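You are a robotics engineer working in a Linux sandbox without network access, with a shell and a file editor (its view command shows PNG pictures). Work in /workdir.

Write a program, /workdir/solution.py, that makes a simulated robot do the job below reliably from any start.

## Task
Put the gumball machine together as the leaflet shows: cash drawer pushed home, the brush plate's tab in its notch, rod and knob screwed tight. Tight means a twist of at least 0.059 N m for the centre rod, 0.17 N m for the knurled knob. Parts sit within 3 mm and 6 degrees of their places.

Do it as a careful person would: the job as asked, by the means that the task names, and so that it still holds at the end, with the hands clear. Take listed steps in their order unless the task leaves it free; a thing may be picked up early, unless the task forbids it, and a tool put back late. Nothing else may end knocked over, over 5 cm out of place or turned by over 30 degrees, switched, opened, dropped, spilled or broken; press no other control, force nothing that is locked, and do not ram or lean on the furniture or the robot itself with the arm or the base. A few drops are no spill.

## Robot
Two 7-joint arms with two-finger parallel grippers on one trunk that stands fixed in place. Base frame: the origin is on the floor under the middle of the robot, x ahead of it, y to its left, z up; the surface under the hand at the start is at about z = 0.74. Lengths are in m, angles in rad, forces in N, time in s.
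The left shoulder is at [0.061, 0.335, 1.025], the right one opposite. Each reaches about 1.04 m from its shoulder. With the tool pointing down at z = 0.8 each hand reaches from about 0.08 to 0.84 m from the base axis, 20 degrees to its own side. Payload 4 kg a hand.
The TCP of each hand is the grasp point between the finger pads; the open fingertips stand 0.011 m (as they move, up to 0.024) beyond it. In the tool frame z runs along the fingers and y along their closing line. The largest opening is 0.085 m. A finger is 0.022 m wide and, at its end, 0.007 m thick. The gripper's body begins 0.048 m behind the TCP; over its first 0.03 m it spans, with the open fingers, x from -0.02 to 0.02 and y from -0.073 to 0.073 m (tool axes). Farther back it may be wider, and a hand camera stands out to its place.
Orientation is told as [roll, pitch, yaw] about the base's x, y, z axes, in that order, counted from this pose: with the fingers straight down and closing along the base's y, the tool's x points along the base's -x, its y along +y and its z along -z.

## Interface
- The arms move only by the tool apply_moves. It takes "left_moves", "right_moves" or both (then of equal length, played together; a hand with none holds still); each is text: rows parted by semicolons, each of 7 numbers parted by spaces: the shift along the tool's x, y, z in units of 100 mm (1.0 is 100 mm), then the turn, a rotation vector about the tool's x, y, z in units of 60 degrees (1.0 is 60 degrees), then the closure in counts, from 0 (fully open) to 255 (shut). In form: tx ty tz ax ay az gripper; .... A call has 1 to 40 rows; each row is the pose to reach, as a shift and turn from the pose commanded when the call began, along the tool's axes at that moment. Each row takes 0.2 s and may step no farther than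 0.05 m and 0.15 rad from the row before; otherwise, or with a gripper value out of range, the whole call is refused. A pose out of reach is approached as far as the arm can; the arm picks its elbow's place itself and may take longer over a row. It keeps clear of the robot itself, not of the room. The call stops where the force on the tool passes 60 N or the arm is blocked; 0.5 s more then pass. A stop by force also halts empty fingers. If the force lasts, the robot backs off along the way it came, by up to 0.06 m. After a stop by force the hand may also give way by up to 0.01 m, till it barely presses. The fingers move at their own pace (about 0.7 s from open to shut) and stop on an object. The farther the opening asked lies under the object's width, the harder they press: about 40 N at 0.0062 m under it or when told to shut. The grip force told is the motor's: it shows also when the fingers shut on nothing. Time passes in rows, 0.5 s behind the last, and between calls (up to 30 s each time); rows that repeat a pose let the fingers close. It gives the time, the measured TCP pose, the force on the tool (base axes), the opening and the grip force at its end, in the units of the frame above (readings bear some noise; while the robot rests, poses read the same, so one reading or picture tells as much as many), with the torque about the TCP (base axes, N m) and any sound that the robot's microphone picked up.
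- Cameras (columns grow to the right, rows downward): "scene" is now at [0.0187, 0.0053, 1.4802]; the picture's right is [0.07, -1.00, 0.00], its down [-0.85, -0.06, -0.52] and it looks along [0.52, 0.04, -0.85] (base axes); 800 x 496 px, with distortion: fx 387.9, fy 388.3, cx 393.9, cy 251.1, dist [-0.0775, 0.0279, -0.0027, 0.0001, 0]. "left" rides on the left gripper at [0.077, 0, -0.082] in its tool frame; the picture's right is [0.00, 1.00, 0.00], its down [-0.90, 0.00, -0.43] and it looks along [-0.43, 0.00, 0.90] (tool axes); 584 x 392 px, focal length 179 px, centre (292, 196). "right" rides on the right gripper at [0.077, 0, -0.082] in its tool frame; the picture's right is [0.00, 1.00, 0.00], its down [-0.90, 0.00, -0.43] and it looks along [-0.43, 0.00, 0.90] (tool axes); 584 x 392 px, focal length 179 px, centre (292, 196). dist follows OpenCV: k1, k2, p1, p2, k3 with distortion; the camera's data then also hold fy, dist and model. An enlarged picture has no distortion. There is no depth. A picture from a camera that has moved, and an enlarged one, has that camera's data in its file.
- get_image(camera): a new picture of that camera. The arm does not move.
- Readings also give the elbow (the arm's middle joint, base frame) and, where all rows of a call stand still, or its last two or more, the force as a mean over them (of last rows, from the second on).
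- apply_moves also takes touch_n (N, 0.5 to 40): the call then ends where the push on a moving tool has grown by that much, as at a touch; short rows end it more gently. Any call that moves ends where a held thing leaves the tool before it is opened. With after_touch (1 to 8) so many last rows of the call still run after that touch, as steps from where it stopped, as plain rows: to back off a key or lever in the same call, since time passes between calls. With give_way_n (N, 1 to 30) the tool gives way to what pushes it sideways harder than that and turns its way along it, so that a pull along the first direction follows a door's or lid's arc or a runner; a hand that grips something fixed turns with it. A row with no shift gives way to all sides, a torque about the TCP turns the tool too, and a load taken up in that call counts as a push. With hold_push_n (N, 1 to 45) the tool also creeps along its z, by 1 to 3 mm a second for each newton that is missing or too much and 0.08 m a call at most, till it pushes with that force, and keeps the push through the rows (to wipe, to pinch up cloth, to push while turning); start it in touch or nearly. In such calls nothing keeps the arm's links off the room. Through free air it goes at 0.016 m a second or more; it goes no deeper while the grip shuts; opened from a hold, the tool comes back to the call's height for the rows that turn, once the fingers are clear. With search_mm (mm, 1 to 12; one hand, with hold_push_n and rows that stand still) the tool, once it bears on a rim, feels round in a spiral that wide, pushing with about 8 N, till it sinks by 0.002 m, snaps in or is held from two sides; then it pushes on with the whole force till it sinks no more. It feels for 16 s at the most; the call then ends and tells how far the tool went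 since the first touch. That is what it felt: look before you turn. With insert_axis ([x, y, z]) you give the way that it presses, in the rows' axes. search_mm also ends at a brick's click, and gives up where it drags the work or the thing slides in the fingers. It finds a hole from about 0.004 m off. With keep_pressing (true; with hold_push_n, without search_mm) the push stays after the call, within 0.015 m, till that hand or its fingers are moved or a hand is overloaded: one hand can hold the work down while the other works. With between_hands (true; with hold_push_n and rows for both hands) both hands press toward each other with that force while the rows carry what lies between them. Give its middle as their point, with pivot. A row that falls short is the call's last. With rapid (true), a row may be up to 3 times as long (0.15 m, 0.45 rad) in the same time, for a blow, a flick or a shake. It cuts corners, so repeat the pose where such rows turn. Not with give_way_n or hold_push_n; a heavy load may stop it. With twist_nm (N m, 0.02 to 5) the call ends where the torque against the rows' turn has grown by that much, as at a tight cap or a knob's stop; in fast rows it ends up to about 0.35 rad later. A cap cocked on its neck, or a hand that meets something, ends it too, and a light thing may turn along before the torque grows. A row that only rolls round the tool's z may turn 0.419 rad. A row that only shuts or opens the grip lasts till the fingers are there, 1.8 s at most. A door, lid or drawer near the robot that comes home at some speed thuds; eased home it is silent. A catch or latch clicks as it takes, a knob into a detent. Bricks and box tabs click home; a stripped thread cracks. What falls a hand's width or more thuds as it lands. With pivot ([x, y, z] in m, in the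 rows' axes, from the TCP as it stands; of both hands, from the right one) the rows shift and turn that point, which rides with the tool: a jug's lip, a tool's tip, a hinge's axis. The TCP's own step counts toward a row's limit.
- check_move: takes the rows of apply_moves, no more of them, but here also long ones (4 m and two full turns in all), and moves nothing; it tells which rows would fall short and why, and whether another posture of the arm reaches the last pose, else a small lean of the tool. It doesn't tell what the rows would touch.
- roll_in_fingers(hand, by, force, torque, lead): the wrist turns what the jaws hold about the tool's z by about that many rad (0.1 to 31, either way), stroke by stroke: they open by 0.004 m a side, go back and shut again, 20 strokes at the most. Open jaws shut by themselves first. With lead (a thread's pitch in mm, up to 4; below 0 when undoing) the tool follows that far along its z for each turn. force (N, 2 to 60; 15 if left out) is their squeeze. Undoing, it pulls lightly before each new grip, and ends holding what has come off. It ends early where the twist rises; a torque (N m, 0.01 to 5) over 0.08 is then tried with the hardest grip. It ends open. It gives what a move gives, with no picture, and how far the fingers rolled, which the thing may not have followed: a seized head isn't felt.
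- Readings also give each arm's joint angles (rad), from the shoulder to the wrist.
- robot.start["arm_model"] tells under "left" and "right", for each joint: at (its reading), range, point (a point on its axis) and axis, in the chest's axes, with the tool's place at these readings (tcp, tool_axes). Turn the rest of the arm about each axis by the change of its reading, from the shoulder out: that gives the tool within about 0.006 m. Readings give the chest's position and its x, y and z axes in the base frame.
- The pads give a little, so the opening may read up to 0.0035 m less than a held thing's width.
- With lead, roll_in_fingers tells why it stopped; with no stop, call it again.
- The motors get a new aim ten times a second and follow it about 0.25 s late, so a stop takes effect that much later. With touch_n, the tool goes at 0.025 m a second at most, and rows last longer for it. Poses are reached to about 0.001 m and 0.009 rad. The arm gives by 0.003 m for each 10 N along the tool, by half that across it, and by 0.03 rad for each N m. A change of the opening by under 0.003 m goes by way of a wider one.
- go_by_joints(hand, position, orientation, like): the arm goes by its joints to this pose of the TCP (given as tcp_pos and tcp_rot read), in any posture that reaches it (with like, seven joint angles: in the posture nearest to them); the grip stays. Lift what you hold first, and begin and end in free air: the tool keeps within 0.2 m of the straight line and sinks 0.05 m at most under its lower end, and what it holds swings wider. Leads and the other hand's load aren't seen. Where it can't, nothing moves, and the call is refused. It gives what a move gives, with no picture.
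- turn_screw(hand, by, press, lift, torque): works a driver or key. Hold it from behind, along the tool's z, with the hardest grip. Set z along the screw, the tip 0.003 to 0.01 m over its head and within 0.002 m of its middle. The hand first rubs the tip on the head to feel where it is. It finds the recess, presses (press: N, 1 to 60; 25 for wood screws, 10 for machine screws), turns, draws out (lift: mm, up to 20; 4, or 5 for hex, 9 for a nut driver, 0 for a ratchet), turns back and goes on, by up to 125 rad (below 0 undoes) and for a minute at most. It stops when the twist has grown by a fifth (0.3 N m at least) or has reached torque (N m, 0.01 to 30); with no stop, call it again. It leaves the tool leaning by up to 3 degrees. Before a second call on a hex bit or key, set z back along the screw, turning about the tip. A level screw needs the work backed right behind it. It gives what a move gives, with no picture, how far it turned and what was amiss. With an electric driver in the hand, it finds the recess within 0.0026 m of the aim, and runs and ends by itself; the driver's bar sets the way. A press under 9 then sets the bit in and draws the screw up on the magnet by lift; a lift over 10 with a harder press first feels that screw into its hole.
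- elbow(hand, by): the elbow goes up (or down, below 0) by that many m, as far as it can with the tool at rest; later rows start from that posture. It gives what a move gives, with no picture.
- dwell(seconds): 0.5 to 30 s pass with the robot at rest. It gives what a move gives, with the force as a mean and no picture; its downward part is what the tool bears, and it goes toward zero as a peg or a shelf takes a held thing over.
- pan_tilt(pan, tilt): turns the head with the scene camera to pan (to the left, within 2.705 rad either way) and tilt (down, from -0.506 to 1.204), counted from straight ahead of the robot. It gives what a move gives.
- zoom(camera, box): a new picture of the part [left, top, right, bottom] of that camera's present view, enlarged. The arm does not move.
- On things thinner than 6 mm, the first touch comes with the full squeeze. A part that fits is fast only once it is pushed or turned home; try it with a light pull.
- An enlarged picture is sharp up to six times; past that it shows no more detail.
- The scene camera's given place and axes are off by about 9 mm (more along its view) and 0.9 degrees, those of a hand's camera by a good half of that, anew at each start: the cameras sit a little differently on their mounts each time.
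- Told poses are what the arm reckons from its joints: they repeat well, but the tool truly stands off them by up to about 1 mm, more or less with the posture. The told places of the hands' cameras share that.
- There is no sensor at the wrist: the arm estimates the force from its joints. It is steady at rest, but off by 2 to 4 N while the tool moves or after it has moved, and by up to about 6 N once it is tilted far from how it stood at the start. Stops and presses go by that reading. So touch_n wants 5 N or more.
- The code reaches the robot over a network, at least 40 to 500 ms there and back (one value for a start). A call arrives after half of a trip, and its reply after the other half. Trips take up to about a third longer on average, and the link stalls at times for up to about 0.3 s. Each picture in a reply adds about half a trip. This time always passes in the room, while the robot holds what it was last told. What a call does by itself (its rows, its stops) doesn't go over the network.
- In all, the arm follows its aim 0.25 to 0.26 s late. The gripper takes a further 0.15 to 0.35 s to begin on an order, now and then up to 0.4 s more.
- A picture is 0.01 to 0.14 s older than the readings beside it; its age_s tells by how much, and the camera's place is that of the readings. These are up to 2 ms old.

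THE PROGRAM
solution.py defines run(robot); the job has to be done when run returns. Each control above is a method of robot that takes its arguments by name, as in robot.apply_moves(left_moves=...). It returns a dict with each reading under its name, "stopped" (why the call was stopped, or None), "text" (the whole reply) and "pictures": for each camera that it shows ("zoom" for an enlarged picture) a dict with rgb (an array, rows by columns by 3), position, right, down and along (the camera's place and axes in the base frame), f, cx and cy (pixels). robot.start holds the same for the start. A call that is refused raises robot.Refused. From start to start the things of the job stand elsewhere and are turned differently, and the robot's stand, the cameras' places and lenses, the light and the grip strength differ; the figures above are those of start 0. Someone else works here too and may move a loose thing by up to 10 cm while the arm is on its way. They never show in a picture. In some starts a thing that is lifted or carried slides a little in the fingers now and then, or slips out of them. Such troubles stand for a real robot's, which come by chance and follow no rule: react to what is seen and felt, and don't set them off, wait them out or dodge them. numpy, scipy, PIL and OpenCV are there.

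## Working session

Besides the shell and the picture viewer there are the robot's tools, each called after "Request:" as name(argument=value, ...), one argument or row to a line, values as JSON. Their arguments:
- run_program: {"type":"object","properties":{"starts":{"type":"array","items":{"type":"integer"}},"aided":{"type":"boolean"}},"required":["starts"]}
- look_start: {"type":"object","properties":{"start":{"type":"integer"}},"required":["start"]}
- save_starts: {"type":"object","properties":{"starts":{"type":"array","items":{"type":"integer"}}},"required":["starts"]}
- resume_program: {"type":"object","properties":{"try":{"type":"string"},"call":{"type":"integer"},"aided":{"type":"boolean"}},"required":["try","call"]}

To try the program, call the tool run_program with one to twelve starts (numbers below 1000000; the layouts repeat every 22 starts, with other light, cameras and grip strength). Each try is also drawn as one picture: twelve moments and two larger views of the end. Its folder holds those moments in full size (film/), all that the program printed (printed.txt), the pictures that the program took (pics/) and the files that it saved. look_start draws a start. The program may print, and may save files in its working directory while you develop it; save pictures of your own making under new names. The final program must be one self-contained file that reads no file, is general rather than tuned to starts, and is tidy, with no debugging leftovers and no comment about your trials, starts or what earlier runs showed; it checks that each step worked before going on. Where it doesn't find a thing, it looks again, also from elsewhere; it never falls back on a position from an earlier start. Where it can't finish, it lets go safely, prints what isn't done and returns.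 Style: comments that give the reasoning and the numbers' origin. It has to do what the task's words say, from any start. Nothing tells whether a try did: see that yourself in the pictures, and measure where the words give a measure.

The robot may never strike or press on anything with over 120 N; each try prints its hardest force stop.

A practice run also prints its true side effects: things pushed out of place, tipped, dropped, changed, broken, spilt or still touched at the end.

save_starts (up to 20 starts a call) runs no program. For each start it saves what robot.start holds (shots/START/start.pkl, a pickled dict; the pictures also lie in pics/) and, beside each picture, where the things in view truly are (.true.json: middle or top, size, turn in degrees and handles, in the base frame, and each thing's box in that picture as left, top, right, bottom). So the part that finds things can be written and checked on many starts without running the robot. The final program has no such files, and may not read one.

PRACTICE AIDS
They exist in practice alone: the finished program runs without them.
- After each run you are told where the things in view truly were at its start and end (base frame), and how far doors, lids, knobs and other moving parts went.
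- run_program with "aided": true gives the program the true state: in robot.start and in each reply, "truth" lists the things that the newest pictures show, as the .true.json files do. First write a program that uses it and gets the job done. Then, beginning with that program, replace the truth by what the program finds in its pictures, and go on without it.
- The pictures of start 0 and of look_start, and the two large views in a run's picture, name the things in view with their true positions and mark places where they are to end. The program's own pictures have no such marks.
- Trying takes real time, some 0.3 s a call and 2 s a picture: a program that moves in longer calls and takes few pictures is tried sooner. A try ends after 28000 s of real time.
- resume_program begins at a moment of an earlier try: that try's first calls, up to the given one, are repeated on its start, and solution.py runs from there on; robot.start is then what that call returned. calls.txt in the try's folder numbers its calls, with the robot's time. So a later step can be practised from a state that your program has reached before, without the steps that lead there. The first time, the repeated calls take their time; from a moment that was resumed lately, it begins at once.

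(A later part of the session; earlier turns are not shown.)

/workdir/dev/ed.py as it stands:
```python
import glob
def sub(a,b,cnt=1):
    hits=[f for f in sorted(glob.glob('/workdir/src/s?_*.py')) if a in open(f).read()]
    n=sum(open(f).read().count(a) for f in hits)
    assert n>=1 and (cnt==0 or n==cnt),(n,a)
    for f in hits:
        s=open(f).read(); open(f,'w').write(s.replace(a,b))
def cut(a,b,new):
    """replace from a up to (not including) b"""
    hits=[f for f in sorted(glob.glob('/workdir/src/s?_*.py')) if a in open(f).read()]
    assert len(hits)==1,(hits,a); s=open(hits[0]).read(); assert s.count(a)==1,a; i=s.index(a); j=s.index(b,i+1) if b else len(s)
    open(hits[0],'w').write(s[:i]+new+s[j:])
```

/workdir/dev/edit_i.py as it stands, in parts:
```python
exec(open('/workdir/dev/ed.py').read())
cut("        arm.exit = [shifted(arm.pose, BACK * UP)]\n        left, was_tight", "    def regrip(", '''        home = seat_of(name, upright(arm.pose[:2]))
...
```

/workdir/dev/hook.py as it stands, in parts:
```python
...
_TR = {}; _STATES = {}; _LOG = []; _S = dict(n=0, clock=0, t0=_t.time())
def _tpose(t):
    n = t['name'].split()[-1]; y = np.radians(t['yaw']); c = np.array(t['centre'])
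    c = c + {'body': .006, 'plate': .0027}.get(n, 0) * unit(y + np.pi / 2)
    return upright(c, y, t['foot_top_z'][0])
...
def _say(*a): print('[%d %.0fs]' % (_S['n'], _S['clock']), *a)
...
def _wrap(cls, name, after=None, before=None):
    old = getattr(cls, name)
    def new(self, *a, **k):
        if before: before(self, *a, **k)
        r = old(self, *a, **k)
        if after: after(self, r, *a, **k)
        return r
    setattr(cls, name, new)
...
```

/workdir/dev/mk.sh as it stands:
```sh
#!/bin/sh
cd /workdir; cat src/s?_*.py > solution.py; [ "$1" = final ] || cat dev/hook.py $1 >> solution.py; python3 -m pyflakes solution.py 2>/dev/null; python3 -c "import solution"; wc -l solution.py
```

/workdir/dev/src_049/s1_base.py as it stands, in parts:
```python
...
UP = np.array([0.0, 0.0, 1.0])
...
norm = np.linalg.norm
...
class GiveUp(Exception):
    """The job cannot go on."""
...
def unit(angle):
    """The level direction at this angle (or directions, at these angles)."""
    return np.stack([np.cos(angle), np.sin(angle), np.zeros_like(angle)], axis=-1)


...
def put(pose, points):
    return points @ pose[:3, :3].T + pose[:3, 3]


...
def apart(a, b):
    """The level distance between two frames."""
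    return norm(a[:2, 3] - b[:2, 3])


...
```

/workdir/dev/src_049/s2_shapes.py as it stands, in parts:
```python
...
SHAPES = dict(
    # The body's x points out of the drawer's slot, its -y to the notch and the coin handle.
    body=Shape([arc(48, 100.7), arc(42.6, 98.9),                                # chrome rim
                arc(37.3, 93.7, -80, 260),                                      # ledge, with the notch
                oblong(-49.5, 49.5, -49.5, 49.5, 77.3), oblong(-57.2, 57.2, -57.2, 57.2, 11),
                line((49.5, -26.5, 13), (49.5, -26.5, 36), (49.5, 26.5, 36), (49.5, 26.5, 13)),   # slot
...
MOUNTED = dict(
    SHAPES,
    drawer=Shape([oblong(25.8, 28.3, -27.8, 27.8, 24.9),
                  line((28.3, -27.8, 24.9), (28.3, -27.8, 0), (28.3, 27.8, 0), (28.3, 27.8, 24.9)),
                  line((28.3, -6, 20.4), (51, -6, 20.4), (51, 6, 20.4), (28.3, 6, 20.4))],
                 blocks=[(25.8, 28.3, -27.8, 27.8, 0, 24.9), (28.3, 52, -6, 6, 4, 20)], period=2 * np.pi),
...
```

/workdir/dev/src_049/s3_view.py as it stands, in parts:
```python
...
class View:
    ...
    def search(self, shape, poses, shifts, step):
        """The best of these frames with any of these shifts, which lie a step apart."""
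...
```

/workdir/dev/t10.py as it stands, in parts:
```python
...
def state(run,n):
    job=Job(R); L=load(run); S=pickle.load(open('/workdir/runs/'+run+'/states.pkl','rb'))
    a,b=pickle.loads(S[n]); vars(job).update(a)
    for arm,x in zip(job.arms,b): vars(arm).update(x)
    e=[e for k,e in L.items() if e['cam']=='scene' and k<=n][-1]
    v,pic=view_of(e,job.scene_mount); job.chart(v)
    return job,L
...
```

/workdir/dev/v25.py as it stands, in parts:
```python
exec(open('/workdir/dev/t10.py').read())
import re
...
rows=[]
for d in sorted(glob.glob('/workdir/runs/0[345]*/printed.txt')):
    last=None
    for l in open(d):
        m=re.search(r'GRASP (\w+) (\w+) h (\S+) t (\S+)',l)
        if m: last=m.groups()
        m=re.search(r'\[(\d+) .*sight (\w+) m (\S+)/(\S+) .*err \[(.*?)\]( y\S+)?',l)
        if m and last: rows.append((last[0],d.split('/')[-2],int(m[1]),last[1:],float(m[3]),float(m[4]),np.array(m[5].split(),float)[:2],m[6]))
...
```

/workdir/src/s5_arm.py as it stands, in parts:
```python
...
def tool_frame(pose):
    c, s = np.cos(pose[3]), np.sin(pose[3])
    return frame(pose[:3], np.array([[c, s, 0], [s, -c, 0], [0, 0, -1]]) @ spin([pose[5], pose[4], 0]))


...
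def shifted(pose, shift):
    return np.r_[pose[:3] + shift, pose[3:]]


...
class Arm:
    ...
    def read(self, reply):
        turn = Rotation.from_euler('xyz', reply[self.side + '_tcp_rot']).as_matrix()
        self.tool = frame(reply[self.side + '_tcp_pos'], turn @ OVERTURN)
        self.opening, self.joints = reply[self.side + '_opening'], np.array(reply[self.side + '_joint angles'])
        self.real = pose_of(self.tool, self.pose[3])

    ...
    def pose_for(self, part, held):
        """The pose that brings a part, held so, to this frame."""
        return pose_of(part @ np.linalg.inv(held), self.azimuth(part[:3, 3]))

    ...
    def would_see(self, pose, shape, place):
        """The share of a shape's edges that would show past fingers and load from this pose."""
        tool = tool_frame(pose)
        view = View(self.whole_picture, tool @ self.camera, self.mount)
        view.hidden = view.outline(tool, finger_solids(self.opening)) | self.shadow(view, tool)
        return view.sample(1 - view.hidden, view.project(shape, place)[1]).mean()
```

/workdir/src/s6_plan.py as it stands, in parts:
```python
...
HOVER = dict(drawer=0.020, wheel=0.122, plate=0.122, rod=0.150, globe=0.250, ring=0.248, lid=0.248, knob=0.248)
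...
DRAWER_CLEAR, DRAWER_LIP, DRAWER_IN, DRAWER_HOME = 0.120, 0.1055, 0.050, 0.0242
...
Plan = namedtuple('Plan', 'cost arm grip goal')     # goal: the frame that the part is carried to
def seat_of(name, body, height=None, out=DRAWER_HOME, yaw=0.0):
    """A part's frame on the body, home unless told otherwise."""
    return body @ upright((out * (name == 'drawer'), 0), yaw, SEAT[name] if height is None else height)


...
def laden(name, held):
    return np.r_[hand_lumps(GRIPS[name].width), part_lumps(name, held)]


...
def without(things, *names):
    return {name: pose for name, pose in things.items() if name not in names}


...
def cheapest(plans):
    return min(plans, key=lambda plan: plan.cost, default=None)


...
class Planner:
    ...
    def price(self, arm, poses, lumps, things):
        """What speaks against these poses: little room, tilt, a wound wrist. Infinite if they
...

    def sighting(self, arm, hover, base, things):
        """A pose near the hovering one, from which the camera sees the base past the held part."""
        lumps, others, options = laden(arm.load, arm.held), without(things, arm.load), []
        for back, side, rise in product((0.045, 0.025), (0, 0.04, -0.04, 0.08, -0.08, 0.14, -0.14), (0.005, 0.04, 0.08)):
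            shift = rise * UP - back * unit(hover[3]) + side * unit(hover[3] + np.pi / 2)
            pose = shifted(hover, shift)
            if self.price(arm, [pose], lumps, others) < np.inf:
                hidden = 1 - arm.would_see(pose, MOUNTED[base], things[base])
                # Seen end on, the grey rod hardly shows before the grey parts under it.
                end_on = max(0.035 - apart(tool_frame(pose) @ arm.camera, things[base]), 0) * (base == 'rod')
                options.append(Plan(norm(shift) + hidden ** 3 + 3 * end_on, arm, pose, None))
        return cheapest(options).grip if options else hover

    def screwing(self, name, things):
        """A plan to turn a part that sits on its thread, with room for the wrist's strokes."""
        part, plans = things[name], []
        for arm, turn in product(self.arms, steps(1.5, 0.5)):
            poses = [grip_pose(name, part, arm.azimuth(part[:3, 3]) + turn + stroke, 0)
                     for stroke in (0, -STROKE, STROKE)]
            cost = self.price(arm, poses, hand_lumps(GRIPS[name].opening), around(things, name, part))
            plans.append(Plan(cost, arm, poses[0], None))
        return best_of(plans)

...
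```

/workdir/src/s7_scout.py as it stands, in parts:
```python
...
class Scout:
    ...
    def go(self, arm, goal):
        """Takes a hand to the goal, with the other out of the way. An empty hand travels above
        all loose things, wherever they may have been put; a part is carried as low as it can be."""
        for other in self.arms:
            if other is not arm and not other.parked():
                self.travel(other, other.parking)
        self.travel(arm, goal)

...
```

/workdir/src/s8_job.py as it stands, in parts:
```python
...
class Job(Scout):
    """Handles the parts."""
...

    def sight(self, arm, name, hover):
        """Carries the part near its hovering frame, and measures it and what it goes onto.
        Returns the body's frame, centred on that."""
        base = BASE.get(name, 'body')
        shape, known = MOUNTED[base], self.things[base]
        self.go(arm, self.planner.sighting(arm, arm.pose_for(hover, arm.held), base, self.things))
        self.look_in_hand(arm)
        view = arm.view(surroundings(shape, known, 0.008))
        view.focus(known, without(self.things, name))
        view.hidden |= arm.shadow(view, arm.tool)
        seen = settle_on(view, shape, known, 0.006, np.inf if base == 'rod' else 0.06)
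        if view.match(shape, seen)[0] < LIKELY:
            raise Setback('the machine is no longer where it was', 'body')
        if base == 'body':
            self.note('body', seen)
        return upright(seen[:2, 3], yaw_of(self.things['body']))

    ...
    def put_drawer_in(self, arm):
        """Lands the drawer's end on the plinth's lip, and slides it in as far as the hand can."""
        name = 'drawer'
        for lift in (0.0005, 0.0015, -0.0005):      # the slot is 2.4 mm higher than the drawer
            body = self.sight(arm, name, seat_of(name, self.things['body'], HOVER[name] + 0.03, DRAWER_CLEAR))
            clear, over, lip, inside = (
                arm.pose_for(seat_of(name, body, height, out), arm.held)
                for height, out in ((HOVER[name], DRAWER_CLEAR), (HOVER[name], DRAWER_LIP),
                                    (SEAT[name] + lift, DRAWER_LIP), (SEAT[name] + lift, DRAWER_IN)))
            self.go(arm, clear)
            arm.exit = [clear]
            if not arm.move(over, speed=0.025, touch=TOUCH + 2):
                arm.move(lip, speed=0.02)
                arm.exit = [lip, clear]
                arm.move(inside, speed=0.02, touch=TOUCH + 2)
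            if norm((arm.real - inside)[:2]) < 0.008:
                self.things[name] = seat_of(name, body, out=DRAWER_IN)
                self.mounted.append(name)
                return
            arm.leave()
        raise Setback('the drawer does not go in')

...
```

View /workdir/pics/m2.png

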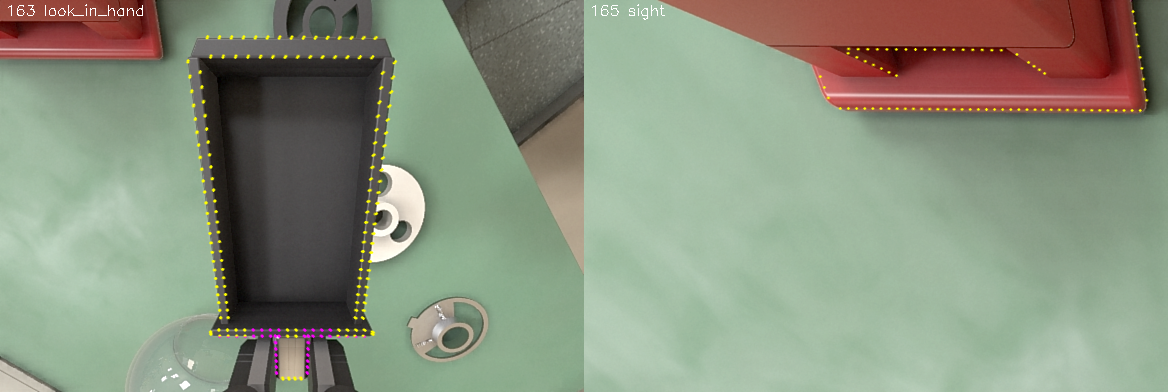

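View /workdir/pics/m1.png

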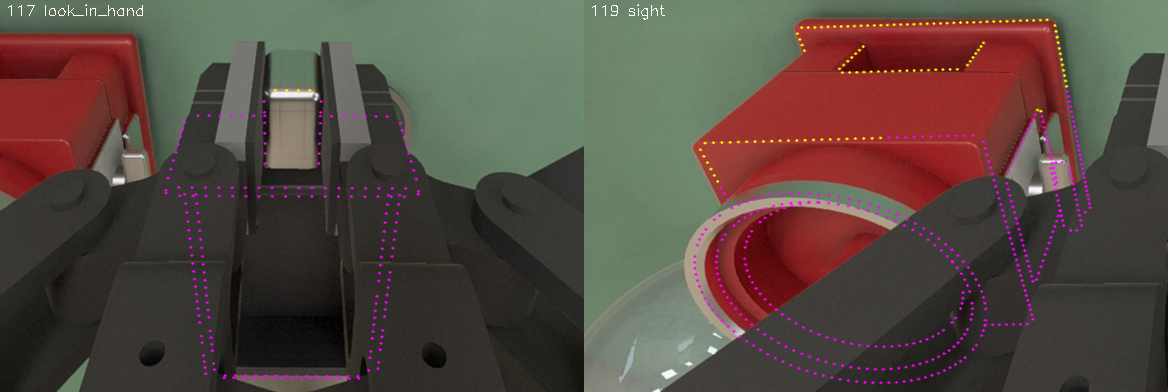

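```bash
cd /workdir; python3 - <<'F'
exec(open('/workdir/dev/ed.py').read())
cut("    def sighting(self, arm, hover, base, things):","    def screwing(",'''    def sighting(self, arm, hovers, base, things):
        """A pose near one of the hovering ones, from which the camera sees the base past the held part."""
        lumps, others, options = laden(arm.load, arm.held), without(things, arm.load), []
        sides = (0, 0.04, -0.04, 0.08, -0.08, 0.14, -0.14)
        for hover, back, side, rise in product(hovers, (0.045, 0.025), sides, (0.005, 0.04, 0.08)):
            shift = rise * UP - back * unit(hover[3]) + side * unit(hover[3] + np.pi / 2)
            pose = shifted(hover, shift)
            if self.price(arm, [pose], lumps, others) < np.inf:
                hidden = 1 - arm.would_see(pose, MOUNTED[base], things[base])
                # Seen end on, the grey rod hardly shows before the grey parts under it.
                end_on = max(0.035 - apart(tool_frame(pose) @ arm.camera, things[base]), 0) * (base == 'rod')
                options.append(Plan(norm(shift) + hidden ** 3 + 3 * end_on, arm, pose, None))
        return cheapest(options).grip if options else hovers[0]

''')
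sub('''    def sight(self, arm, name, hover):
        """Carries the part near its hovering frame, and measures it and what it goes onto.''','''    def sight(self, arm, name, *hovers):
        """Carries the part near one of these hovering frames, and measures it and what it goes onto.''')
sub('''        self.go(arm, self.planner.sighting(arm, arm.pose_for(hover, arm.held), base, self.things))
''','''        poses = [arm.pose_for(hover, arm.held) for hover in hovers]
        self.go(arm, self.planner.sighting(arm, poses, base, self.things))
''')
sub('''            body = self.sight(arm, name, seat_of(name, self.things['body'], HOVER[name] + 0.03, DRAWER_CLEAR))
''','''            # From before the slot the camera has little of the body in view; from over it, most.
            body = self.sight(arm, name, *(seat_of(name, self.things['body'], height, out) for height, out in
                                           ((0.05, DRAWER_CLEAR), (HOVER['wheel'], 0.05), (HOVER['wheel'], 0))))
''')
F
cat > dev/v26.py <<'F'
exec(open('/workdir/dev/t10.py').read())
import re,os
np.set_printoptions(precision=0,suppress=True,linewidth=200)
ims=[]
for d in sorted(glob.glob('/workdir/runs/0[345]*/states.pkl')):
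    run=d.split('/')[-2]; last=None; n=None
    for l in open(d.replace('states.pkl','printed.txt')):
        m=re.search(r'GRASP (\w+) (\w+) h (\S+) t (\S+)',l)
        if m: last=m.groups()
        m=re.search(r'\[(\d+) .*sight (\w+) m (\S+)/(\S+) ',l)
        if m and last and last[0]=='drawer': n=int(m[1]); sh=m[4]; break
    if n is None: continue
    try: job,L=state(run,n)
    except Exception as e: print(run,e); continue
    arm=[a for a in job.arms if a.load][0]; b=job.things['body']; t=time.time()
    hov=[arm.pose_for(seat_of('drawer',b,h,o),arm.held) for h,o in ((0.05, DRAWER_CLEAR), (HOVER['wheel'], 0.05), (HOVER['wheel'], 0))]
    p=job.planner.sighting(arm,hov,'body',job.things); t=time.time()-t
    loc=put(np.linalg.inv(b),p[:3])
    print(run,arm.side,'cam %s'%('box' if arm.held[0,0]<0 else 'out'),'was',sh,'%.2f'%arm.would_see(arm.pose,SHAPES['body'],b),'now %.2f'%arm.would_see(p,SHAPES['body'],b),'tcp in body',loc*1000,'tilt %.2f'%p[4],'t %.1f'%t)
F
python3 dev/v26.py
```

```text
030_start28 right cam box was 0.25 0.24 now 0.72 tcp in body [ 71.  80. 156.] tilt -0.00 t 0.1
030_start30 left cam box was 0.24 0.17 now 0.73 tcp in body [ 69.  80. 157.] tilt -0.01 t 0.3
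030_start31 right cam box was 0.15 0.15 now 0.69 tcp in body [ 69.  80. 157.] tilt 0.00 t 0.3
030_start33 right cam box was 0.25 0.24 now 0.62 tcp in body [ 90.   0. 156.] tilt -0.00 t 0.2
031_start28 right cam box was 0.25 0.24 now 0.74 tcp in body [ 70.  80. 156.] tilt -0.00 t 0.2
031_start30 left cam box was 0.24 0.16 now 0.73 tcp in body [ 69.  80. 157.] tilt -0.01 t 0.3
031_start31 right cam box was 0.10 0.10 now 0.69 tcp in body [ 69.  80. 157.] tilt -0.00 t 0.3
031_start33 right cam box was 0.25 0.24 now 0.61 tcp in body [ 89.  -0. 156.] tilt -0.00 t 0.3
038_start28 right cam box was 0.24 0.24 now 0.73 tcp in body [ 70.  80. 156.] tilt 0.00 t 0.2
038_start30 left cam box was 0.24 0.16 now 0.73 tcp in body [ 69.  80. 157.] tilt -0.00 t 0.3
038_start31 right cam box was 0.10 0.10 now 0.69 tcp in body [ 69.  80. 156.] tilt -0.01 t 0.3
038_start33 right cam box was 0.25 0.24 now 0.61 tcp in body [ 89.  -0. 156.] tilt -0.00 t 0.3
039_start44 right cam box was 0.25 0.24 now 0.61 tcp in body [ 89.  -0. 156.] tilt -0.00 t 0.3
039_start45 left cam out was 0.46 0.42 now 0.68 tcp in body [ 16.  -0. 157.] tilt 0.15 t 0.2
039_start46 right cam out was 0.36 0.33 now 0.70 tcp in body [ 19.   0. 156.] tilt -0.00 t 0.2
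039_start47 left cam box was 0.17 0.13 now 1.00 tcp in body [  69. -140.  157.] tilt -0.00 t 0.2
039_start48 left cam out was 0.22 0.21 now 0.68 tcp in body [ 19.   0. 156.] tilt -0.00 t 0.3
039_start49 right cam box was 0.25 0.25 now 0.62 tcp in body [ 90.   0. 155.] tilt -0.00 t 0.3
039_start50 right cam box was 0.25 0.24 now 0.63 tcp in body [ 92.   1. 156.] tilt 0.05 t 0.2
039_start53 right cam box was 0.25 0.25 now 0.65 tcp in body [ 89.   0. 156.] tilt -0.00 t 0.3
039_start54 right cam out was 0.27 0.27 now 0.66 tcp in body [ 17.  -0. 157.] tilt 0.15 t 0.3
039_start55 right cam box was 0.34 0.30 now 0.67 tcp in body [ 90.  -0. 156.] tilt 0.00 t 0.3
048_start46 left cam out was 0.24 0.22 now 0.71 tcp in body [ -2.  -0. 158.] tilt 0.15 t 0.3
048_start49 right cam box was 0.25 0.25 now 0.64 tcp in body [ 90.  -0. 156.] tilt 0.01 t 0.3
048_start51 right cam box was 0.18 0.18 now 0.67 tcp in body [ 70.  79. 156.] tilt 0.00 t 0.3
048_start52 left cam box was 0.24 0.24 now 0.78 tcp in body [ 66.  80. 156.] tilt -0.00 t 0.3
051_start14 left cam box was 0.26 0.25 now 0.65 tcp in body [ 90.   0. 156.] tilt 0.00 t 0.3
051_start15 left cam box was 0.18 0.17 now 0.67 tcp in body [ 71.  80. 157.] tilt -0.01 t 0.2
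```

```bash
cd /workdir; cat dev/x10.py; cat > dev/x12.py <<'F'
def _in(j, r, arm):
    _say('  drawer in')
_wrap(Job, 'put_drawer_in', _in)
def _stop(j, r):
    t, b = _TR['drawer'], _TR['body']
    _say('  true drawer in body', (np.linalg.inv(_tpose(b)) @ _tpose(t))[:3, 3] * 1000); raise GiveUp('test')
_wrap(Job, 'push_drawer_home', _stop)
Job.retire = lambda s: None
F
sh dev/mk.sh dev/x12.py
```

```text
_mv = Arm.move
def _move(arm, *g, **k):
    r = _mv(arm, *g, **k)
    if arm.load == 'drawer' and _tb.extract_stack()[-2].name == 'put_drawer_in':
        j = _S['job']; b = j.things['body']; d = np.linalg.inv(b) @ arm.tool @ arm.held
        rep = j.robot.get_image(camera='scene') if r else None
        tt = ''
        if r and 'drawer' in _TR and 'body' in _TR:
            D = np.linalg.inv(_tpose(_TR['body'])) @ _tpose(_TR['drawer']); tt = 'true %s yaw %.1f tilt %s' % (D[:3, 3] * 1000, np.degrees(yaw_of(D)), _TR['drawer'].get('tilt'))
        _say('   drawer at', d[:3, 3] * 1000, 'yaw %.1f pitch %.1f' % (np.degrees(yaw_of(d)), np.degrees(d[2, 0])), 'touch', r, 'F', np.array(_S['rep'][arm.side + '_ft_force']) @ b[:3, :3], tt)
    return r
Arm.move = _move
@_dev
def run(robot):
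    job = Job(_Robot(robot)); fails = 0
    while 'drawer' not in job.done and fails < 1:
        try: job.free_hands(); job.step()
        except Setback as s:
            print('SETBACK', s); fails += 'drawer does not' in str(s)
            if s.lost: job.doubt(s.lost, s.dropped)
2353 solution.py
```

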